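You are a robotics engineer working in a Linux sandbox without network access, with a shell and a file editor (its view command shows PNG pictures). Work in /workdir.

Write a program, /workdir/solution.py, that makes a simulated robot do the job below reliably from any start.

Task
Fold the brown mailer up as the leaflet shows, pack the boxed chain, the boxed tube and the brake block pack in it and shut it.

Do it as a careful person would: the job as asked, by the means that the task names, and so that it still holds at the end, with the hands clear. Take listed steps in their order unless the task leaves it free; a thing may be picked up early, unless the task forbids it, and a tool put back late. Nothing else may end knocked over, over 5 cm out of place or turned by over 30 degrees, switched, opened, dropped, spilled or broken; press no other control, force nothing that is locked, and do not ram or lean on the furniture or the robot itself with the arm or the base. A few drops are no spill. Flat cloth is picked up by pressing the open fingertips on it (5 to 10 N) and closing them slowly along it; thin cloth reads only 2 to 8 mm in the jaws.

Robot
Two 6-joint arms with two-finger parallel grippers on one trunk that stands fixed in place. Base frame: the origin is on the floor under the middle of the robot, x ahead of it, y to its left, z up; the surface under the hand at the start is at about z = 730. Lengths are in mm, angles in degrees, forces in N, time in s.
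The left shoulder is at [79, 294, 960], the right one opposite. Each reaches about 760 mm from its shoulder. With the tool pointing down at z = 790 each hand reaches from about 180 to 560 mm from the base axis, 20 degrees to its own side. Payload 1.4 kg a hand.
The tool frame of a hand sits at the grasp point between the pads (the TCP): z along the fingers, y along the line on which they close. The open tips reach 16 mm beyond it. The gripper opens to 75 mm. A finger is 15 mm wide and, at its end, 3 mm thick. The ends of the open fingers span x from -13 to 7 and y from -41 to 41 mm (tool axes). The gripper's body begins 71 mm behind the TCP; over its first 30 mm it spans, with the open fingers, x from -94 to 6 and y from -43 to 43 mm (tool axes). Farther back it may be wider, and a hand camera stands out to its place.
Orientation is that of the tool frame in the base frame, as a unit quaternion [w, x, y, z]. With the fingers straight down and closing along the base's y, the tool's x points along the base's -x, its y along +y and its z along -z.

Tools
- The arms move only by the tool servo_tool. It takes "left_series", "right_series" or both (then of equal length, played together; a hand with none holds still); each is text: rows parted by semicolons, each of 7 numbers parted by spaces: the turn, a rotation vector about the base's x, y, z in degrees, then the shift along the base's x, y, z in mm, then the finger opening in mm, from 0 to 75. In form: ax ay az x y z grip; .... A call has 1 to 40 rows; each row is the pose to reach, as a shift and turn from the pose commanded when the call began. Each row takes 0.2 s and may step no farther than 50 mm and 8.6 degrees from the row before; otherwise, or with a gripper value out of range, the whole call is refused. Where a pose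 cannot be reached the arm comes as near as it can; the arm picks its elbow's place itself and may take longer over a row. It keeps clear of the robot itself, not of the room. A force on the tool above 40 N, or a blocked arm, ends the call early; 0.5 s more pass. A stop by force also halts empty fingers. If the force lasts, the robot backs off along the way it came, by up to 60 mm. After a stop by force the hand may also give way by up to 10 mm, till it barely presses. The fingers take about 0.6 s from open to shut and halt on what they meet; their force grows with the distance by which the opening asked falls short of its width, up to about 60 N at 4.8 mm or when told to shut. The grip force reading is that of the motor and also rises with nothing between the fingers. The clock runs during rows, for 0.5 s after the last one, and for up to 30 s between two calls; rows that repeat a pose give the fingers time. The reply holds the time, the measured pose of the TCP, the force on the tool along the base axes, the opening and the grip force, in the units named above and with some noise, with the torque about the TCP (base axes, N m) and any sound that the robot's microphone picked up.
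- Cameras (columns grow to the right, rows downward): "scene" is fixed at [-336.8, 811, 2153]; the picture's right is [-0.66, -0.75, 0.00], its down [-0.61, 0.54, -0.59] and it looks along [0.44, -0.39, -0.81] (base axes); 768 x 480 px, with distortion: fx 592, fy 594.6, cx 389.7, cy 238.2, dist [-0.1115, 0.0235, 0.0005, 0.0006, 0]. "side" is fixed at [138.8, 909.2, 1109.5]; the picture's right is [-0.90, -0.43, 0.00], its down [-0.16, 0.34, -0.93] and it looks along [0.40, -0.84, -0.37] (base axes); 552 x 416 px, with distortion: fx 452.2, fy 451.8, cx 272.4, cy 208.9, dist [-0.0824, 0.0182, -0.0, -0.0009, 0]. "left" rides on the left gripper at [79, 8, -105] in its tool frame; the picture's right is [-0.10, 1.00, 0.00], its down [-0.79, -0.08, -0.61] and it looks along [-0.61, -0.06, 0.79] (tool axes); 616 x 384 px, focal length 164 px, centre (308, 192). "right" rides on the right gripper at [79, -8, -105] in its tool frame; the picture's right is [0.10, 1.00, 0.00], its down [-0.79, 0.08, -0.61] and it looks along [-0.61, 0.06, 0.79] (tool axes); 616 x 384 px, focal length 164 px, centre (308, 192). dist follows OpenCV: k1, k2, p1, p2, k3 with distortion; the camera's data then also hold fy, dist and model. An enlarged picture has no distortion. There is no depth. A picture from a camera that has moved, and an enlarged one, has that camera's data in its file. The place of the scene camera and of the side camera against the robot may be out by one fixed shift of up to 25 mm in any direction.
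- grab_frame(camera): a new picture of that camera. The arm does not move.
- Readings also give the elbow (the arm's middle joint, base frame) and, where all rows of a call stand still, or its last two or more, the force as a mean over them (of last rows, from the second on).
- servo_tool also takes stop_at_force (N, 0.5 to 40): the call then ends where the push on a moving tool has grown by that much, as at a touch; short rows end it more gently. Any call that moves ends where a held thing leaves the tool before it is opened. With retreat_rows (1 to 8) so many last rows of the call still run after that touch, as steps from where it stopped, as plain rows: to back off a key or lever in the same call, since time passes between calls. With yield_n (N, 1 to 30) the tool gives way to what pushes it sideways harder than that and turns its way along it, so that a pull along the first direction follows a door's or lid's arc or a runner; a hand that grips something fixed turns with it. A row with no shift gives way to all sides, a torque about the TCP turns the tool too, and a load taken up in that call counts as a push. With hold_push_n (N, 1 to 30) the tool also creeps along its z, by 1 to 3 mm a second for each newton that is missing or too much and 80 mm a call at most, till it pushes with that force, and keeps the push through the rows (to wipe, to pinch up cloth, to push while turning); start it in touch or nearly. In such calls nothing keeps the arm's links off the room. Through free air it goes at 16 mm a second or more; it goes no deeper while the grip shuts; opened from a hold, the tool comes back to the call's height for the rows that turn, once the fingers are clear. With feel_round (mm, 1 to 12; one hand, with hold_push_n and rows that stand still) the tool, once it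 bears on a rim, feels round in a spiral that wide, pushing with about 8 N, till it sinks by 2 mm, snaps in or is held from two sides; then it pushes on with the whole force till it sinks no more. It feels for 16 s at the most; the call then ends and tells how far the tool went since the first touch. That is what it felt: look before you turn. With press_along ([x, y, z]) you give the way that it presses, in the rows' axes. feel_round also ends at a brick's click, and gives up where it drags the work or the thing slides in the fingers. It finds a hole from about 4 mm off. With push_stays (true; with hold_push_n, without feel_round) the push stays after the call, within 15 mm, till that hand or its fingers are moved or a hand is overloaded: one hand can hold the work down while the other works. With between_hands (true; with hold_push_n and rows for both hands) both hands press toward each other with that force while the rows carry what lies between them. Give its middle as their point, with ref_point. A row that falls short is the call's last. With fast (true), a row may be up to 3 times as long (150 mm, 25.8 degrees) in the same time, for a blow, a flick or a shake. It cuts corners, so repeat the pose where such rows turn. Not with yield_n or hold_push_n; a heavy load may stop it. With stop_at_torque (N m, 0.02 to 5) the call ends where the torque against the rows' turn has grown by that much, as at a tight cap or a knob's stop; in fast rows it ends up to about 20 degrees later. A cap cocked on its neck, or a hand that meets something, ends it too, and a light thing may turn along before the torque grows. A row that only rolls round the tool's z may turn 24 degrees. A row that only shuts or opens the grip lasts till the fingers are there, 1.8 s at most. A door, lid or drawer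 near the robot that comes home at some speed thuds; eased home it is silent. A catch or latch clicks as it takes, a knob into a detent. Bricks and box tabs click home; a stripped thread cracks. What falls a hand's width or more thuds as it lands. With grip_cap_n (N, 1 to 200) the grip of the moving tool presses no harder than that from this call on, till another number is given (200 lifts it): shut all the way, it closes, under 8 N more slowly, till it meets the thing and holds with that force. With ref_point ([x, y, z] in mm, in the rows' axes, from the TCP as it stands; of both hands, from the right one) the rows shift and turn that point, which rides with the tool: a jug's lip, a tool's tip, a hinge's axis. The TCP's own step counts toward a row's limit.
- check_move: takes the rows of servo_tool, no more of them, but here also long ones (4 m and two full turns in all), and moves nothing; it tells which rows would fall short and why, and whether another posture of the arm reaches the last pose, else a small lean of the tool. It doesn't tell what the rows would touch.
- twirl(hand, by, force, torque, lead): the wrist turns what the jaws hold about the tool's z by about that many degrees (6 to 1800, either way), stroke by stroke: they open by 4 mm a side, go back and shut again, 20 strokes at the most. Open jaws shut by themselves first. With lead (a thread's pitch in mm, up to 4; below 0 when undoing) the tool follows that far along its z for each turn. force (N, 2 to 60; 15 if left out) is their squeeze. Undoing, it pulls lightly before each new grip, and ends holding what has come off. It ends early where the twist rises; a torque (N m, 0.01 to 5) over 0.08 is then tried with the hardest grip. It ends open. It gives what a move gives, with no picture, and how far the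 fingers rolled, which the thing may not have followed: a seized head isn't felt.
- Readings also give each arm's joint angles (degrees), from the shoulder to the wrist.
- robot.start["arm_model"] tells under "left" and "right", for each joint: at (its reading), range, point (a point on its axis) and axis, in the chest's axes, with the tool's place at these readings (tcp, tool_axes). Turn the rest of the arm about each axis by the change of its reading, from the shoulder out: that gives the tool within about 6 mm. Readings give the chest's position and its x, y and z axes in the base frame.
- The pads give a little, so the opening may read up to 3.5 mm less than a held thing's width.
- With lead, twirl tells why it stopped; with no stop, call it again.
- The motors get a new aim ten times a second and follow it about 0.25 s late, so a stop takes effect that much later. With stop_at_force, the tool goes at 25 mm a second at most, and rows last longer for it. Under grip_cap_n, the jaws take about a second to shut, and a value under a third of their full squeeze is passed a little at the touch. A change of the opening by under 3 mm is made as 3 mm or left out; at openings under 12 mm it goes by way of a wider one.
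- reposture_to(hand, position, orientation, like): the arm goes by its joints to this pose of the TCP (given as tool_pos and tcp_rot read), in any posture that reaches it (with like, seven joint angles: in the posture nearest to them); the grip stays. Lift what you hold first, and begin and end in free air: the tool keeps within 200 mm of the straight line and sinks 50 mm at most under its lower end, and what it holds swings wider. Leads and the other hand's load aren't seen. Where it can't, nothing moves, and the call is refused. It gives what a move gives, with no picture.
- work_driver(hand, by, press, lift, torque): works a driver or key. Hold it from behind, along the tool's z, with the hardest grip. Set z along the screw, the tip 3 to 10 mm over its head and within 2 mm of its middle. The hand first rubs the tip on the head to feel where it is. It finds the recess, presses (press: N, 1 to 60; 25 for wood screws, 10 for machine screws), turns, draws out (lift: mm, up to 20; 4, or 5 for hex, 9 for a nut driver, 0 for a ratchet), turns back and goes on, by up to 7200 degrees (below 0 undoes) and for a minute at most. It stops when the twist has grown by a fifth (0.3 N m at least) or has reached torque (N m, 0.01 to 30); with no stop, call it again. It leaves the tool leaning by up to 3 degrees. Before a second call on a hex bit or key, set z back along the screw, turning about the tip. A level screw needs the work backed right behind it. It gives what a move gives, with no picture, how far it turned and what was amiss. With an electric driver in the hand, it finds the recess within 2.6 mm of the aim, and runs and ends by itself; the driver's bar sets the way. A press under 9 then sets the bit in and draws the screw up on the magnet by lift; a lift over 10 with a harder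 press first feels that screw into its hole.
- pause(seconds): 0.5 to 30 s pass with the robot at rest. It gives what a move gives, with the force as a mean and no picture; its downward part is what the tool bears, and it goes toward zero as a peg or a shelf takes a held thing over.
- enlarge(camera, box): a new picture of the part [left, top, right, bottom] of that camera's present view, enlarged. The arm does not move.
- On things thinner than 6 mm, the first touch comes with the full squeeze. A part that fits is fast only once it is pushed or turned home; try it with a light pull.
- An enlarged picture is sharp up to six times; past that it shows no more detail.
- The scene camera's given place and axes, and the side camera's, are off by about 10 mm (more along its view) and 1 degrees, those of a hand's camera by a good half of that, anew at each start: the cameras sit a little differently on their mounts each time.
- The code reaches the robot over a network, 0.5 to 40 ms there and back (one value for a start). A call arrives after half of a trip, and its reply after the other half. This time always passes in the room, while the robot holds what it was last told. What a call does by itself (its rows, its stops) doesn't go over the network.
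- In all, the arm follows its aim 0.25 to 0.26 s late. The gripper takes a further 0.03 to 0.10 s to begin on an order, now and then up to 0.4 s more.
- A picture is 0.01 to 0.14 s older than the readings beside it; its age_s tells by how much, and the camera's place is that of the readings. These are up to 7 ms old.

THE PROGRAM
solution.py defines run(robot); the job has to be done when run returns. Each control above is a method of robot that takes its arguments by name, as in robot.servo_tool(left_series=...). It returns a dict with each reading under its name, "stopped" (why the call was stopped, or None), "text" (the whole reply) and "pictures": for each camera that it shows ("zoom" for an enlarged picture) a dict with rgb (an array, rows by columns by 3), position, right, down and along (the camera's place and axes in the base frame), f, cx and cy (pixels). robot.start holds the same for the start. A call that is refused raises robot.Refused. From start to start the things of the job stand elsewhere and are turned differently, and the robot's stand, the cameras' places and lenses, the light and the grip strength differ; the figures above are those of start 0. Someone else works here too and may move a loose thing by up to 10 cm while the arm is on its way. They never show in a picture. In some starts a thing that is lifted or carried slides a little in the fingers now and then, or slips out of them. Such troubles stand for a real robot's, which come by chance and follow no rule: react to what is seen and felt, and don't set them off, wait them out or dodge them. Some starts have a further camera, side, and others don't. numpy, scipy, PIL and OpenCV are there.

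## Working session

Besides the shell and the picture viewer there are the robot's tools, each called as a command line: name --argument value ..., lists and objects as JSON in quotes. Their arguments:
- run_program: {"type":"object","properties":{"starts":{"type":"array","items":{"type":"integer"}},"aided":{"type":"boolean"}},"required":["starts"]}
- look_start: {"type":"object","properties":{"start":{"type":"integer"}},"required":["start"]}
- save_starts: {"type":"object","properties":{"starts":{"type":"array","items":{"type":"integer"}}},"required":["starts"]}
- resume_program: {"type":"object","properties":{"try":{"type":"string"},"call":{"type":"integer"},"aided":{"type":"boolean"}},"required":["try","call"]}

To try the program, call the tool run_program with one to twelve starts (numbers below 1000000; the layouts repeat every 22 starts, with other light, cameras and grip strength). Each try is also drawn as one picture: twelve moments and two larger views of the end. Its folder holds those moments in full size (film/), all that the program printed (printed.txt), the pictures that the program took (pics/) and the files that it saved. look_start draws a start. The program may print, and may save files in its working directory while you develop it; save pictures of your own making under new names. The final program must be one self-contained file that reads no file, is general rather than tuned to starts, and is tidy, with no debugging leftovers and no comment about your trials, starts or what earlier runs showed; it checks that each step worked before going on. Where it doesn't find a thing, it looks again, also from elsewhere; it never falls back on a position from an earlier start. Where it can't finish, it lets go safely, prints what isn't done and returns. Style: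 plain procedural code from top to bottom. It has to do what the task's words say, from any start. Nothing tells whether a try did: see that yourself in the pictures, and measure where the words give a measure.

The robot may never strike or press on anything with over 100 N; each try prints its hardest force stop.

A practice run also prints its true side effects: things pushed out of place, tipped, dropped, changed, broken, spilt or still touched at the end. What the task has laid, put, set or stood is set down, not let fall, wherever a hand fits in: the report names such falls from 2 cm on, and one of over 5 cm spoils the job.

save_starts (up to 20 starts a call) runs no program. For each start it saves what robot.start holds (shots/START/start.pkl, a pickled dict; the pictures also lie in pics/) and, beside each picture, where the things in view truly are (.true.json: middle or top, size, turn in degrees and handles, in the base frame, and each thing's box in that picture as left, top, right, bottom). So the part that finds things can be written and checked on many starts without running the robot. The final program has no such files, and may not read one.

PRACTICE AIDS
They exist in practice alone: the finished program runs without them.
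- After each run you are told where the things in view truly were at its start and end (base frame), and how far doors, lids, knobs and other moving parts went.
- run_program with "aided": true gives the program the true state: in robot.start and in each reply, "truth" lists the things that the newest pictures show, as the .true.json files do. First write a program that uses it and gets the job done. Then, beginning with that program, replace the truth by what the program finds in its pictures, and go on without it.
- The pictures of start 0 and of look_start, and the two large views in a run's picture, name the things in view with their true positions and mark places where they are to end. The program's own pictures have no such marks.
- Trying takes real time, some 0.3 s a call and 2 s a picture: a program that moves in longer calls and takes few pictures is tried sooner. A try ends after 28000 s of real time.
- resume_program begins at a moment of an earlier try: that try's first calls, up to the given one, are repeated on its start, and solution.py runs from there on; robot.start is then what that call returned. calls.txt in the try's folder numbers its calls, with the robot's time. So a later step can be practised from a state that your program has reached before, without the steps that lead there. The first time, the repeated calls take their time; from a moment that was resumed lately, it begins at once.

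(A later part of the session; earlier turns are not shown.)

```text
truly, at the end (base frame, mm): brown mailer middle [428.0, 159.0, 731.0], turned -119.0 degrees; boxed chain middle [426.0, 160.0, 743.0], turned -27.0 degrees; brown mailer inside top [431.0, 157.0, 733.0], turned -119.0 degrees; boxed tube middle [400.0, 109.0, 749.0], turned -28.0 degrees; brake block pack middle [457.0, 210.0, 742.0], turned -30.0 degrees; bicycle spares board middle [500.0, -308.0, 734.0], turned -68.0 degrees; brown mailer left front ear middle [445.0, 258.0, 761.0], turned to 89.5 degrees (shut 90.0, open 0.0); brown mailer left wall top middle [474.0, 242.0, 792.0], turned to 93.4 degrees (shut 90.0, open 0.0); brown mailer front wall middle [376.0, 188.0, 762.0], turned to 89.2 degrees (shut 90.0, open 0.0); brown mailer tuck flap middle [378.0, 186.0, 761.0], turned to 88.5 degrees (shut 90.0, open 0.0); brown mailer left lid wing middle [469.0, 234.0, 768.0], turned to 92.8 degrees (shut 90.0, open 0.0); brown mailer left outer wall middle [475.0, 245.0, 762.0], turned to 89.6 degrees (shut 90.0, open 0.0); brown mailer left inner wall middle [472.0, 239.0, 762.0], turned to 86.0 degrees (shut 90.0, open 0.0); brown mailer lid middle [428.0, 159.0, 790.0], turned to 91.1 degrees (shut 90.0, open 0.0); brown mailer left back ear middle [502.0, 227.0, 760.0], turned to 89.5 degrees (shut 90.0, open 0.0); brown mailer right front ear middle [353.0, 92.0, 761.0], turned to 89.5 degrees (shut 90.0, open 0.0)
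truly, parts that move: brown mailer right outer wall turns from 90 (shut) to 0 (open) degrees: -0 at the start, -0 to 90.4 on the way, 89.6 at the end; brown mailer right wall top turns from 90 (shut) to 0 (open) degrees: 0 at the start, -0.2 to 97.6 on the way, 81.2 at the end; brown mailer right front ear turns from 90 (shut) to 0 (open) degrees: -0 at the start, -0.2 to 151.4 on the way, 89.5 at the end; brown mailer right back ear turns from 90 (shut) to 0 (open) degrees: 0 at the start, 0 to 156.1 on the way, 89.5 at the end; brown mailer right inner wall turns from 90 (shut) to 0 (open) degrees: 0 at the start, -0.1 to 101.5 on the way, 98.1 at the end; brown mailer front wall turns from 90 (shut) to 0 (open) degrees: 0 at the start, 0 to 127.8 on the way, 89.2 at the end; brown mailer back wall turns from 90 (shut) to 0 (open) degrees: -0 at the start, -0.1 to 91.3 on the way, 91.2 at the end; brown mailer right lid wing turns from 90 (shut) to 0 (open) degrees: 0 at the start, 0 to 156.7 on the way, 89.4 at the end
setback: stopped in row 9 (left hand): the held thing left the tool; the commanded pose is now the measured one
setback: stopped in row 6 (right hand): the held thing left the tool; the commanded pose is now the measured one
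solution.py:675: RuntimeWarning: Mean of empty slice
  shade = profile[..., 0] - np.nanmean(profile[..., 0], 1, keepdims=True)
setback: the fingers missed the brake block pack

start 83: the program ran to its end; ended at 1056 s after 483 calls; force stops 0; side effects: none; picture: runs/096_start83/film.png
truly, at the start (base frame, mm): brown mailer middle [447.0, 290.0, 731.0], turned -102.0 degrees; boxed chain middle [563.0, -94.0, 749.0], turned -120.0 degrees; brown mailer inside top [451.0, 289.0, 733.0], turned -102.0 degrees; boxed tube middle [633.0, -137.0, 755.0], turned -123.0 degrees; brake block pack middle [498.0, -54.0, 748.0], turned -121.0 degrees; brown mailer right front ear middle [335.0, 191.0, 731.0], turned to -0.0 degrees (shut 90.0, open 0.0); brown mailer right outer wall middle [419.0, 164.0, 731.0], turned to -0.0 degrees (shut 90.0, open 0.0); brown mailer right wall top middle [412.0, 131.0, 731.0], turned to 0.0 degrees (shut 90.0, open 0.0); brown mailer right inner wall middle [405.0, 98.0, 731.0], turned to 0.0 degrees (shut 90.0, open 0.0); brown mailer front wall middle [360.0, 309.0, 731.0], turned to 0.0 degrees (shut 90.0, open 0.0); brown mailer right back ear middle [507.0, 153.0, 731.0], turned to 0.0 degrees (shut 90.0, open 0.0); brown mailer back wall middle [535.0, 271.0, 731.0], turned to -0.0 degrees (shut 90.0, open 0.0); brown mailer left front ear middle [387.0, 427.0, 731.0], turned to -0.0 degrees (shut 90.0, open 0.0); brown mailer right lid wing middle [598.0, 145.0, 731.0], turned to 0.0 degrees (shut 90.0, open 0.0); brown mailer left outer wall middle [475.0, 416.0, 731.0], turned to -0.0 degrees (shut 90.0, open 0.0); brown mailer lid middle [621.0, 252.0, 731.0], turned to -0.0 degrees (shut 90.0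, open 0.0)
truly, at the end (base frame, mm): brown mailer middle [431.0, 146.0, 731.0], turned -115.0 degrees; boxed chain middle [434.0, 149.0, 743.0], turned 159.0 degrees; brown mailer inside top [435.0, 144.0, 733.0], turned -115.0 degrees; boxed tube middle [407.0, 97.0, 749.0], turned 155.0 degrees; brake block pack middle [453.0, 204.0, 742.0], turned 157.0 degrees; brown mailer left front ear middle [440.0, 246.0, 761.0], turned to 89.5 degrees (shut 90.0, open 0.0); brown mailer left wall top middle [471.0, 232.0, 793.0], turned to 82.7 degrees (shut 90.0, open 0.0); brown mailer left outer wall middle [472.0, 235.0, 762.0], turned to 89.6 degrees (shut 90.0, open 0.0); brown mailer left lid wing middle [468.0, 225.0, 768.0], turned to 89.0 degrees (shut 90.0, open 0.0); brown mailer left inner wall middle [469.0, 229.0, 763.0], turned to 96.6 degrees (shut 90.0, open 0.0); brown mailer front wall middle [377.0, 170.0, 762.0], turned to 89.2 degrees (shut 90.0, open 0.0); brown mailer tuck flap middle [380.0, 169.0, 761.0], turned to 88.5 degrees (shut 90.0, open 0.0); brown mailer left back ear middle [500.0, 219.0, 760.0], turned to 89.5 degrees (shut 90.0, open 0.0); brown mailer lid middle [431.0, 145.0, 790.0], turned to 91.1 degrees (shut 90.0, open 0.0); brown mailer back wall middle [484.0, 121.0, 762.0], turned to 91.2 degrees (shut 90.0, open 0.0); brown mailer right front ear middle [361.0, 73.0, 761.0], turned to 89.5 degrees (shut 90.0, open 0.0)
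truly, parts that move: brown mailer right front ear turns from 90 (shut) to 0 (open) degrees: -0 at the start, -0.5 to 149.3 on the way, 89.5 at the end; brown mailer right outer wall turns from 90 (shut) to 0 (open) degrees: -0 at the start, -0 to 90.4 on the way, 89.6 at the end; brown mailer right wall top turns from 90 (shut) to 0 (open) degrees: 0 at the start, 0 to 99.6 on the way, 80.7 at the end; brown mailer right inner wall turns from 90 (shut) to 0 (open) degrees: 0 at the start, 0 to 110.4 on the way, 98.6 at the end; brown mailer front wall turns from 90 (shut) to 0 (open) degrees: 0 at the start, 0 to 131.4 on the way, 89.2 at the end; brown mailer right back ear turns from 90 (shut) to 0 (open) degrees: 0 at the start, 0 to 154.3 on the way, 89.5 at the end; brown mailer back wall turns from 90 (shut) to 0 (open) degrees: -0 at the start, -0.2 to 91.3 on the way, 91.2 at the end; brown mailer left front ear turns from 90 (shut) to 0 (open) degrees: -0 at the start, -0.3 to 150.5 on the way, 89.5 at the end
solution.py:675: RuntimeWarning: Mean of empty slice
  shade = profile[..., 0] - np.nanmean(profile[..., 0], 1, keepdims=True)

start 84: the program ran to its end; ended at 1279 s after 587 calls; force stops 0; side effects: none; picture: runs/096_start84/film.png
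truly, at the start (base frame, mm): brown mailer middle [405.0, 272.0, 731.0], turned 28.0 degrees; boxed chain middle [469.0, -96.0, 749.0], turned -114.0 degrees; brown mailer inside top [403.0, 275.0, 733.0], turned 28.0 degrees; boxed tube middle [543.0, -130.0, 755.0], turned -117.0 degrees; brake block pack middle [399.0, -65.0, 748.0], turned -115.0 degrees; brown mailer left outer wall middle [291.0, 211.0, 731.0], turned to -0.0 degrees (shut 90.0, open 0.0); brown mailer left wall top middle [262.0, 195.0, 731.0], turned to 0.0 degrees (shut 90.0, open 0.0); brown mailer left front ear middle [340.0, 137.0, 731.0], turned to -0.0 degrees (shut 90.0, open 0.0); brown mailer left inner wall middle [232.0, 179.0, 731.0], turned to 0.0 degrees (shut 90.0, open 0.0); brown mailer left back ear middle [257.0, 292.0, 731.0], turned to 0.0 degrees (shut 90.0, open 0.0); brown mailer front wall middle [447.0, 193.0, 731.0], turned to 0.0 degrees (shut 90.0, open 0.0); brown mailer back wall middle [363.0, 351.0, 731.0], turned to -0.0 degrees (shut 90.0, open 0.0); brown mailer left lid wing middle [224.0, 377.0, 731.0], turned to 0.0 degrees (shut 90.0, open 0.0); brown mailer lid middle [321.0, 428.0, 731.0], turned to -0.0 degrees (shut 90.0, open 0.0); brown mailer right outer wall middle [519.0, 333.0, 731.0], turned to -0.0 degrees (shut 90.0, open 0.0); brown mailer right front ear middle [554.0, 251.0, 731.0], turned to -0.0 degrees (shut 90.0, open 0.0)
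truly, at the end (base frame, mm): brown mailer middle [430.0, 156.0, 731.0], turned -112.0 degrees; boxed chain middle [432.0, 161.0, 743.0], turned 160.0 degrees; brown mailer inside top [434.0, 155.0, 733.0], turned -112.0 degrees; boxed tube middle [407.0, 108.0, 749.0], turned 159.0 degrees; brake block pack middle [452.0, 215.0, 742.0], turned 159.0 degrees; brown mailer left front ear middle [435.0, 257.0, 761.0], turned to 89.5 degrees (shut 90.0, open 0.0); brown mailer left wall top middle [466.0, 244.0, 793.0], turned to 82.4 degrees (shut 90.0, open 0.0); brown mailer left outer wall middle [467.0, 247.0, 762.0], turned to 89.6 degrees (shut 90.0, open 0.0); brown mailer left lid wing middle [463.0, 236.0, 768.0], turned to 90.5 degrees (shut 90.0, open 0.0); brown mailer left inner wall middle [464.0, 241.0, 763.0], turned to 96.8 degrees (shut 90.0, open 0.0); brown mailer front wall middle [375.0, 178.0, 762.0], turned to 89.2 degrees (shut 90.0, open 0.0); brown mailer tuck flap middle [378.0, 177.0, 761.0], turned to 88.5 degrees (shut 90.0, open 0.0); brown mailer left back ear middle [496.0, 232.0, 760.0], turned to 89.5 degrees (shut 90.0, open 0.0); brown mailer lid middle [430.0, 156.0, 790.0], turned to 91.1 degrees (shut 90.0, open 0.0); brown mailer back wall middle [484.0, 134.0, 762.0], turned to 91.2 degrees (shut 90.0, open 0.0); brown mailer right front ear middle [363.0, 80.0, 761.0], turned to 89.5 degrees (shut 90.0, open 0.0)
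truly, parts that move: brown mailer left outer wall turns from 90 (shut) to 0 (open) degrees: -0 at the start, -0 to 90.4 on the way, 89.6 at the end; brown mailer left wall top turns from 90 (shut) to 0 (open) degrees: 0 at the start, 0 to 99.3 on the way, 82.4 at the end; brown mailer left front ear turns from 90 (shut) to 0 (open) degrees: -0 at the start, -0.2 to 149.1 on the way, 89.5 at the end; brown mailer left inner wall turns from 90 (shut) to 0 (open) degrees: 0 at the start, 0 to 110.9 on the way, 96.8 at the end; brown mailer left back ear turns from 90 (shut) to 0 (open) degrees: 0 at the start, 0 to 154.4 on the way, 89.5 at the end; brown mailer front wall turns from 90 (shut) to 0 (open) degrees: 0 at the start, 0 to 132.7 on the way, 89.2 at the end; brown mailer back wall turns from 90 (shut) to 0 (open) degrees: -0 at the start, -0.2 to 91.3 on the way, 91.2 at the end; brown mailer left lid wing turns from 90 (shut) to 0 (open) degrees: 0 at the start, 0 to 157.3 on the way, 90.5 at the end
solution.py:675: RuntimeWarning: Mean of empty slice
  shade = profile[..., 0] - np.nanmean(profile[..., 0], 1, keepdims=True)

start 85: the program ran to its end; ended at 1183 s after 530 calls; force stops 0; side effects: none; picture: runs/096_start85/film.png
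truly, at the start (base frame, mm): brown mailer middle [419.0, 173.0, 731.0], turned 159.0 degrees; boxed chain middle [324.0, -197.0, 749.0], turned 80.0 degrees; brown mailer inside top [418.0, 169.0, 733.0], turned 159.0 degrees; boxed tube middle [243.0, -182.0, 755.0], turned 77.0 degrees; brake block pack middle [399.0, -212.0, 748.0], turned 79.0 degrees; brown mailer back wall middle [387.0, 89.0, 731.0], turned to -0.0 degrees (shut 90.0, open 0.0); brown mailer right outer wall middle [299.0, 219.0, 731.0], turned to -0.0 degrees (shut 90.0, open 0.0); brown mailer right back ear middle [275.0, 134.0, 731.0], turned to 0.0 degrees (shut 90.0, open 0.0); bicycle spares board middle [322.0, -197.0, 734.0], turned 79.0 degrees; brown mailer right wall top middle [268.0, 232.0, 731.0], turned to 0.0 degrees (shut 90.0, open 0.0); brown mailer front wall middle [452.0, 256.0, 731.0], turned to 0.0 degrees (shut 90.0, open 0.0); brown mailer right front ear middle [338.0, 299.0, 731.0], turned to -0.0 degrees (shut 90.0, open 0.0); brown mailer lid middle [355.0, 7.0, 731.0], turned to -0.0 degrees (shut 90.0, open 0.0); brown mailer right inner wall middle [237.0, 244.0, 731.0], turned to 0.0 degrees (shut 90.0, open 0.0); brown mailer right lid wing middle [253.0, 46.0, 731.0], turned to 0.0 degrees (shut 90.0, open 0.0); brown mailer tuck flap middle [325.0, -71.0, 731.0], turned to -0.0 degrees (shut 90.0, open 0.0)
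truly, at the end (base frame, mm): brown mailer middle [443.0, 133.0, 731.0], turned -116.0 degrees; boxed chain middle [441.0, 140.0, 743.0], turned -25.0 degrees; brown mailer inside top [446.0, 132.0, 733.0], turned -116.0 degrees; boxed tube middle [417.0, 85.0, 749.0], turned -25.0 degrees; brake block pack middle [471.0, 188.0, 742.0], turned -26.0 degrees; brown mailer left front ear middle [454.0, 234.0, 761.0], turned to 89.5 degrees (shut 90.0, open 0.0); brown mailer left wall top middle [484.0, 219.0, 793.0], turned to 81.7 degrees (shut 90.0, open 0.0); brown mailer left outer wall middle [485.0, 222.0, 762.0], turned to 89.6 degrees (shut 90.0, open 0.0); brown mailer left lid wing middle [480.0, 211.0, 768.0], turned to 91.5 degrees (shut 90.0, open 0.0); bicycle spares board middle [322.0, -197.0, 734.0], turned 79.0 degrees; brown mailer left inner wall middle [482.0, 216.0, 763.0], turned to 97.6 degrees (shut 90.0, open 0.0); brown mailer front wall middle [389.0, 159.0, 762.0], turned to 89.2 degrees (shut 90.0, open 0.0); brown mailer tuck flap middle [392.0, 158.0, 761.0], turned to 88.5 degrees (shut 90.0, open 0.0); brown mailer left back ear middle [513.0, 205.0, 760.0], turned to 89.5 degrees (shut 90.0, open 0.0); brown mailer lid middle [443.0, 133.0, 790.0], turned to 91.1 degrees (shut 90.0, open 0.0); brown mailer back wall middle [495.0, 108.0, 762.0], turned to 91.2 degrees (shut 90.0, open 0.0)
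truly, parts that move: brown mailer back wall turns from 90 (shut) to 0 (open) degrees: -0 at the start, -0.1 to 91.3 on the way, 91.2 at the end; brown mailer right outer wall turns from 90 (shut) to 0 (open) degrees: -0 at the start, -0 to 90.4 on the way, 89.6 at the end; brown mailer right back ear turns from 90 (shut) to 0 (open) degrees: 0 at the start, 0 to 155.8 on the way, 89.5 at the end; brown mailer right wall top turns from 90 (shut) to 0 (open) degrees: 0 at the start, 0 to 99.6 on the way, 80.9 at the end; brown mailer front wall turns from 90 (shut) to 0 (open) degrees: 0 at the start, 0 to 132.9 on the way, 89.2 at the end; brown mailer right front ear turns from 90 (shut) to 0 (open) degrees: -0 at the start, -0.3 to 149.8 on the way, 89.5 at the end; brown mailer lid turns from 90 (shut) to 0 (open) degrees: -0 at the start, -2.6 to 91.1 on the way, 91.1 at the end; brown mailer right inner wall turns from 90 (shut) to 0 (open) degrees: 0 at the start, 0 to 109.7 on the way, 98.4 at the end
setback: stopped in row 4 (right hand): the held thing left the tool; the commanded pose is now the measured one
solution.py:675: RuntimeWarning: Mean of empty slice
  shade = profile[..., 0] - np.nanmean(profile[..., 0], 1, keepdims=True)
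setback: the fingers missed the brake block pack

start 86: the program ran to its end; ended at 610 s after 281 calls; force stops 2, the hardest at 40 N; side effects: none; picture: runs/096_start86/film.png
truly, at the start (base frame, mm): brown mailer middle [402.0, 140.0, 731.0], turned -28.0 degrees; boxed chain middle [474.0, -193.0, 749.0], turned 92.0 degrees; brown mailer inside top [404.0, 144.0, 733.0], turned -28.0 degrees; boxed tube middle [392.0, -195.0, 755.0], turned 89.0 degrees; brake block pack middle [550.0, -192.0, 748.0], turned 91.0 degrees; bicycle spares board middle [472.0, -193.0, 734.0], turned 91.0 degrees; brown mailer left front ear middle [254.0, 119.0, 731.0], turned to -0.0 degrees (shut 90.0, open 0.0); brown mailer left outer wall middle [288.0, 201.0, 731.0], turned to -0.0 degrees (shut 90.0, open 0.0); brown mailer front wall middle [360.0, 61.0, 731.0], turned to 0.0 degrees (shut 90.0, open 0.0); brown mailer right front ear middle [468.0, 5.0, 731.0], turned to -0.0 degrees (shut 90.0, open 0.0); brown mailer left wall top middle [259.0, 217.0, 731.0], turned to -0.0 degrees (shut 90.0, open 0.0); brown mailer left inner wall middle [229.0, 232.0, 731.0], turned to -0.0 degrees (shut 90.0, open 0.0); brown mailer left back ear middle [337.0, 275.0, 731.0], turned to 0.0 degrees (shut 90.0, open 0.0); brown mailer back wall middle [444.0, 219.0, 731.0], turned to -0.0 degrees (shut 90.0, open 0.0); brown mailer right outer wall middle [516.0, 79.0, 731.0], turned to -0.0 degrees (shut 90.0, open 0.0); brown mailer right wall top middle [546.0, 63.0, 731.0], turned to 0.0 degrees (shut 90.0, open 0.0)
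truly, at the end (base frame, mm): brown mailer middle [421.0, 147.0, 731.0], turned -67.0 degrees; boxed chain middle [474.0, -193.0, 749.0], turned 92.0 degrees; brown mailer inside top [425.0, 148.0, 733.0], turned -67.0 degrees; boxed tube middle [392.0, -195.0, 755.0], turned 89.0 degrees; brake block pack middle [550.0, -192.0, 748.0], turned 91.0 degrees; brown mailer left inner wall middle [349.0, 315.0, 780.0], turned to 0.8 degrees (shut 90.0, open 0.0); brown mailer left wall top middle [360.0, 289.0, 763.0], turned to 0.9 degrees (shut 90.0, open 0.0); brown mailer left outer wall middle [372.0, 262.0, 747.0], turned to 29.4 degrees (shut 90.0, open 0.0); brown mailer left front ear middle [347.0, 218.0, 766.0], turned to 89.4 degrees (shut 90.0, open 0.0); brown mailer left back ear middle [442.0, 259.0, 771.0], turned to 91.2 degrees (shut 90.0, open 0.0); brown mailer left lid wing middle [514.0, 306.0, 812.0], turned to 1.2 degrees (shut 90.0, open 0.0); brown mailer front wall middle [361.0, 121.0, 761.0], turned to 77.5 degrees (shut 90.0, open 0.0); brown mailer lid middle [557.0, 205.0, 811.0], turned to 0.1 degrees (shut 90.0, open 0.0); brown mailer back wall middle [497.0, 179.0, 752.0], turned to 41.8 degrees (shut 90.0, open 0.0); bicycle spares board middle [472.0, -193.0, 734.0], turned 91.0 degrees; brown mailer tuck flap middle [614.0, 230.0, 867.0], turned to -0.0 degrees (shut 90.0, open 0.0)
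truly, parts that move: brown mailer left front ear turns from 90 (shut) to 0 (open) degrees: -0 at the start, -0.4 to 149.6 on the way, 89.4 at the end; brown mailer left outer wall turns from 90 (shut) to 0 (open) degrees: -0 at the start, -0 to 62 on the way, 29.4 at the end; brown mailer front wall turns from 90 (shut) to 0 (open) degrees: 0 at the start, 0 to 131.7 on the way, 77.5 at the end; brown mailer right front ear turns from 90 (shut) to 0 (open) degrees: -0 at the start, -0.4 to 152.1 on the way, 90 at the end; brown mailer left wall top turns from 90 (shut) to 0 (open) degrees: -0 at the start, -0 to 1.1 on the way, 0.9 at the end; brown mailer left inner wall turns from 90 (shut) to 0 (open) degrees: -0 at the start, -0 to 0.8 on the way, 0.8 at the end; brown mailer left back ear turns from 90 (shut) to 0 (open) degrees: 0 at the start, 0 to 154.4 on the way, 91.2 at the end; brown mailer back wall turns from 90 (shut) to 0 (open) degrees: -0 at the start, -0.1 to 72.5 on the way, 41.8 at the end
setback: stopped in row 3 (left hand): the force on the tool passed its limit at 40 N (the readings are from after the stop); the commanded pose is now the measured one
solution.py:675: RuntimeWarning: Mean of empty slice
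  shade = profile[..., 0] - np.nanmean(profile[..., 0], 1, keepdims=True)
Stopped: stopped in row 2 (left hand): the force on the tool passed its limit at 40 N (the readings are from after the stop); the commanded pose is now the measured one. Not done: stand the front and back walls up; lock the sides; pack the cartons; fold the lid's flaps; shut the lid.

start 66: the program ran to its end; ended at 1055 s after 473 calls; force stops 1, the hardest at 44 N; side effects: none; picture: runs/096_start66/film.png
truly, at the start (base frame, mm): brown mailer middle [407.0, 270.0, 731.0], turned -61.0 degrees; boxed chain middle [454.0, -181.0, 749.0], turned -156.0 degrees; brown mailer inside top [410.0, 272.0, 733.0], turned -61.0 degrees; boxed tube middle [486.0, -257.0, 755.0], turned -159.0 degrees; brake block pack middle [424.0, -111.0, 748.0], turned -157.0 degrees; bicycle spares board middle [455.0, -183.0, 734.0], turned -157.0 degrees; brown mailer front wall middle [329.0, 226.0, 731.0], turned to 0.0 degrees (shut 90.0, open 0.0); brown mailer right front ear middle [389.0, 121.0, 731.0], turned to -0.0 degrees (shut 90.0, open 0.0); brown mailer left front ear middle [271.0, 333.0, 731.0], turned to -0.0 degrees (shut 90.0, open 0.0); brown mailer right outer wall middle [470.0, 157.0, 731.0], turned to -0.0 degrees (shut 90.0, open 0.0); brown mailer right inner wall middle [502.0, 98.0, 731.0], turned to 0.0 degrees (shut 90.0, open 0.0); brown mailer right wall top middle [486.0, 127.0, 731.0], turned to 0.0 degrees (shut 90.0, open 0.0); brown mailer left outer wall middle [344.0, 382.0, 731.0], turned to -0.0 degrees (shut 90.0, open 0.0); brown mailer back wall middle [485.0, 313.0, 731.0], turned to -0.0 degrees (shut 90.0, open 0.0); brown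 mailer left wall top middle [328.0, 412.0, 731.0], turned to 0.0 degrees (shut 90.0, open 0.0); brown mailer right back ear middle [543.0, 207.0, 731.0], turned to 0.0 degrees (shut 90.0, open 0.0)
truly, at the end (base frame, mm): brown mailer middle [434.0, 148.0, 731.0], turned -122.0 degrees; boxed chain middle [432.0, 152.0, 743.0], turned 149.0 degrees; brown mailer inside top [438.0, 146.0, 733.0], turned -122.0 degrees; boxed tube middle [400.0, 102.0, 749.0], turned 149.0 degrees; brake block pack middle [465.0, 197.0, 742.0], turned 145.0 degrees; brown mailer left front ear middle [456.0, 246.0, 761.0], turned to 89.5 degrees (shut 90.0, open 0.0); brown mailer left wall top middle [484.0, 229.0, 793.0], turned to 85.9 degrees (shut 90.0, open 0.0); brown mailer front wall middle [384.0, 179.0, 762.0], turned to 89.2 degrees (shut 90.0, open 0.0); brown mailer tuck flap middle [386.0, 178.0, 761.0], turned to 88.5 degrees (shut 90.0, open 0.0); brown mailer left lid wing middle [480.0, 222.0, 768.0], turned to 89.4 degrees (shut 90.0, open 0.0); brown mailer left outer wall middle [486.0, 232.0, 762.0], turned to 89.6 degrees (shut 90.0, open 0.0); brown mailer left inner wall middle [482.0, 226.0, 763.0], turned to 93.4 degrees (shut 90.0, open 0.0); brown mailer lid middle [434.0, 148.0, 790.0], turned to 91.1 degrees (shut 90.0, open 0.0); brown mailer left back ear middle [511.0, 212.0, 760.0], turned to 89.5 degrees (shut 90.0, open 0.0); bicycle spares board middle [455.0, -183.0, 734.0], turned -157.0 degrees; brown mailer right front ear middle [356.0, 85.0, 761.0], turned to 89.5 degrees (shut 90.0, open 0.0)
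truly, parts that move: brown mailer front wall turns from 90 (shut) to 0 (open) degrees: 0 at the start, 0 to 131.5 on the way, 89.2 at the end; brown mailer right front ear turns from 90 (shut) to 0 (open) degrees: -0 at the start, -0.5 to 149 on the way, 89.5 at the end; brown mailer left front ear turns from 90 (shut) to 0 (open) degrees: -0 at the start, -0.2 to 149.7 on the way, 89.5 at the end; brown mailer right outer wall turns from 90 (shut) to 0 (open) degrees: -0 at the start, -0 to 90.4 on the way, 89.6 at the end; brown mailer right inner wall turns from 90 (shut) to 0 (open) degrees: 0 at the start, 0 to 99 on the way, 96.6 at the end; brown mailer right wall top turns from 90 (shut) to 0 (open) degrees: 0 at the start, 0 to 99.4 on the way, 82.6 at the end; brown mailer left outer wall turns from 90 (shut) to 0 (open) degrees: -0 at the start, -0 to 90.4 on the way, 89.6 at the end; brown mailer back wall turns from 90 (shut) to 0 (open) degrees: -0 at the start, -0.1 to 91.3 on the way, 91.2 at the end
solution.py:675: RuntimeWarning: Mean of empty slice
  shade = profile[..., 0] - np.nanmean(profile[..., 0], 1, keepdims=True)

start 67: the program ran to its end; ended at 1219 s after 545 calls; force stops 1, the hardest at 46 N; side effects: none; picture: runs/096_start67/film.png
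truly, at the start (base frame, mm): brown mailer middle [434.0, 298.0, 731.0], turned -98.0 degrees; boxed chain middle [654.0, -149.0, 749.0], turned 57.0 degrees; brown mailer inside top [438.0, 298.0, 733.0], turned -98.0 degrees; boxed tube middle [586.0, -103.0, 755.0], turned 54.0 degrees; brake block pack middle [718.0, -191.0, 748.0], turned 56.0 degrees; brown mailer right front ear middle [330.0, 191.0, 731.0], turned to -0.0 degrees (shut 90.0, open 0.0); brown mailer right wall top middle [412.0, 137.0, 731.0], turned to 0.0 degrees (shut 90.0, open 0.0); brown mailer right outer wall middle [417.0, 171.0, 731.0], turned to -0.0 degrees (shut 90.0, open 0.0); brown mailer right inner wall middle [407.0, 104.0, 731.0], turned to 0.0 degrees (shut 90.0, open 0.0); brown mailer front wall middle [346.0, 311.0, 731.0], turned to -0.0 degrees (shut 90.0, open 0.0); brown mailer right back ear middle [505.0, 166.0, 731.0], turned to 0.0 degrees (shut 90.0, open 0.0); brown mailer back wall middle [523.0, 286.0, 731.0], turned to -0.0 degrees (shut 90.0, open 0.0); brown mailer left front ear middle [364.0, 430.0, 731.0], turned to -0.0 degrees (shut 90.0, open 0.0); brown mailer right lid wing middle [596.0, 165.0, 731.0], turned to 0.0 degrees (shut 90.0, open 0.0); brown mailer left outer wall middle [452.0, 426.0, 731.0], turned to -0.0 degrees (shut 90.0, open 0.0); brown mailer lid middle [610.0, 274.0, 731.0], turned to -0.0 degrees (shut 90.0, open 0.0)
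truly, at the end (base frame, mm): brown mailer middle [425.0, 146.0, 731.0], turned -113.0 degrees; boxed chain middle [429.0, 146.0, 743.0], turned -22.0 degrees; brown mailer inside top [429.0, 144.0, 733.0], turned -113.0 degrees; boxed tube middle [405.0, 94.0, 749.0], turned -24.0 degrees; brake block pack middle [453.0, 196.0, 742.0], turned -22.0 degrees; brown mailer left front ear middle [432.0, 246.0, 761.0], turned to 89.5 degrees (shut 90.0, open 0.0); brown mailer left wall top middle [463.0, 233.0, 793.0], turned to 80.9 degrees (shut 90.0, open 0.0); brown mailer left outer wall middle [464.0, 236.0, 762.0], turned to 89.6 degrees (shut 90.0, open 0.0); brown mailer left lid wing middle [460.0, 226.0, 768.0], turned to 89.0 degrees (shut 90.0, open 0.0); brown mailer left inner wall middle [461.0, 229.0, 764.0], turned to 98.3 degrees (shut 90.0, open 0.0); brown mailer front wall middle [371.0, 169.0, 762.0], turned to 89.2 degrees (shut 90.0, open 0.0); brown mailer tuck flap middle [373.0, 168.0, 761.0], turned to 88.5 degrees (shut 90.0, open 0.0); brown mailer left back ear middle [492.0, 220.0, 760.0], turned to 89.5 degrees (shut 90.0, open 0.0); brown mailer lid middle [425.0, 145.0, 790.0], turned to 91.1 degrees (shut 90.0, open 0.0); brown mailer back wall middle [479.0, 122.0, 762.0], turned to 91.2 degrees (shut 90.0, open 0.0); brown mailer right front ear middle [357.0, 71.0, 761.0], turned to 89.5 degrees (shut 90.0, open 0.0)
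truly, parts that move: brown mailer right front ear turns from 90 (shut) to 0 (open) degrees: -0 at the start, -0.1 to 150.2 on the way, 89.5 at the end; brown mailer right wall top turns from 90 (shut) to 0 (open) degrees: 0 at the start, 0 to 98.7 on the way, 80.5 at the end; brown mailer right outer wall turns from 90 (shut) to 0 (open) degrees: -0 at the start, -0 to 90.4 on the way, 89.6 at the end; brown mailer right inner wall turns from 90 (shut) to 0 (open) degrees: 0 at the start, 0 to 110.1 on the way, 98.7 at the end; brown mailer front wall turns from 90 (shut) to 0 (open) degrees: -0 at the start, -0 to 129.3 on the way, 89.2 at the end; brown mailer right back ear turns from 90 (shut) to 0 (open) degrees: 0 at the start, 0 to 156.1 on the way, 89.5 at the end; brown mailer back wall turns from 90 (shut) to 0 (open) degrees: -0 at the start, -0.8 to 91.3 on the way, 91.2 at the end; brown mailer left front ear turns from 90 (shut) to 0 (open) degrees: -0 at the start, -0.3 to 149.1 on the way, 89.5 at the end
```

```bash
cd /workdir; ls runs/096_start72 runs/096_start72/film; cat tools/tr.sh; wc -l runs/096_start72/calls.txt; cut -c1-200 runs/096_start72/calls.txt | sed -n 215,295p
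```

```text
runs/096_start72:
calls.txt
film
film.png
pics
printed.txt
solution.py

runs/096_start72/film:
00_0s.png
01_27s.png
02_52s.png
03_76s.png
04_116s.png
05_158s.png
06_189s.png
07_245s.png
08_314s.png
09_388s.png
10_504s.png
11_611s.png
#!/bin/bash
# tr.sh RUN_start from to
r=${1%%_*}; s=${1#*_}
awk -v a=$2 -v b=$3 '{n=substr($1,2)+0; if(n>=a&&n<=b) print}' /workdir/runs/$(printf %03d $r)_start$s/trace.txt | sed 's/ [0-9]*s\] / /; s/^\[//; s/>dev_fit//; s/ (the readings are from after the stop)//' | grep -v "NOTE stopped\|PRINT.*stopped" | cut -c1-${W:-150}
291 runs/096_start72/calls.txt
215 474.9 s servo_tool
216 475.9 s servo_tool
217 478.8 s servo_tool
218 478.8 s enlarge
219 482.5 s servo_tool
220 484.6 s servo_tool
221 485.5 s servo_tool
222 491.6 s servo_tool
223 504.1 s pause
224 507.1 s servo_tool
225 509.8 s servo_tool
226 509.8 s enlarge
227 514.2 s servo_tool
228 515.8 s servo_tool
229 516.7 s servo_tool
230 517.6 s servo_tool
231 518.9 s servo_tool
232 520.2 s servo_tool
233 521.1 s servo_tool
234 522.1 s servo_tool
235 523.0 s servo_tool
236 523.9 s servo_tool
237 526.8 s servo_tool
238 526.8 s enlarge
239 529.5 s servo_tool
240 530.4 s servo_tool
241 532.1 s servo_tool
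242 533.6 s servo_tool
243 533.6 s enlarge
244 535.9 s servo_tool
245 536.8 s servo_tool
246 538.5 s servo_tool
247 540.1 s servo_tool
248 540.1 s enlarge
249 542.6 s servo_tool
250 547.6 s servo_tool
251 547.6 s enlarge
252 549.5 s servo_tool
253 549.5 s enlarge
254 554.3 s servo_tool
255 556.8 s servo_tool
256 556.8 s enlarge
257 559.2 s servo_tool
258 560.1 s servo_tool
259 561.8 s servo_tool
260 563.4 s servo_tool
261 563.4 s enlarge
262 565.8 s servo_tool
263 566.8 s servo_tool
264 568.5 s servo_tool
265 570.0 s servo_tool
266 570.0 s enlarge
267 572.6 s servo_tool
268 573.5 s servo_tool
269 575.2 s servo_tool
270 576.8 s servo_tool
271 576.8 s enlarge
272 580.7 s servo_tool
273 582.2 s servo_tool
274 583.1 s servo_tool
275 584.0 s servo_tool
276 590.4 s servo_tool
277 591.3 s servo_tool
278 592.2 s servo_tool
279 593.9 s servo_tool
280 594.9 s servo_tool
281 595.8 s servo_tool
282 597.1 s servo_tool
283 598.6 s servo_tool
284 599.9 s servo_tool
285 601.9 s servo_tool
286 603.2 s servo_tool
287 604.1 s servo_tool
288 605.0 s servo_tool
289 605.9 s servo_tool
290 609.9 s servo_tool
291 611.2 s servo_tool
```

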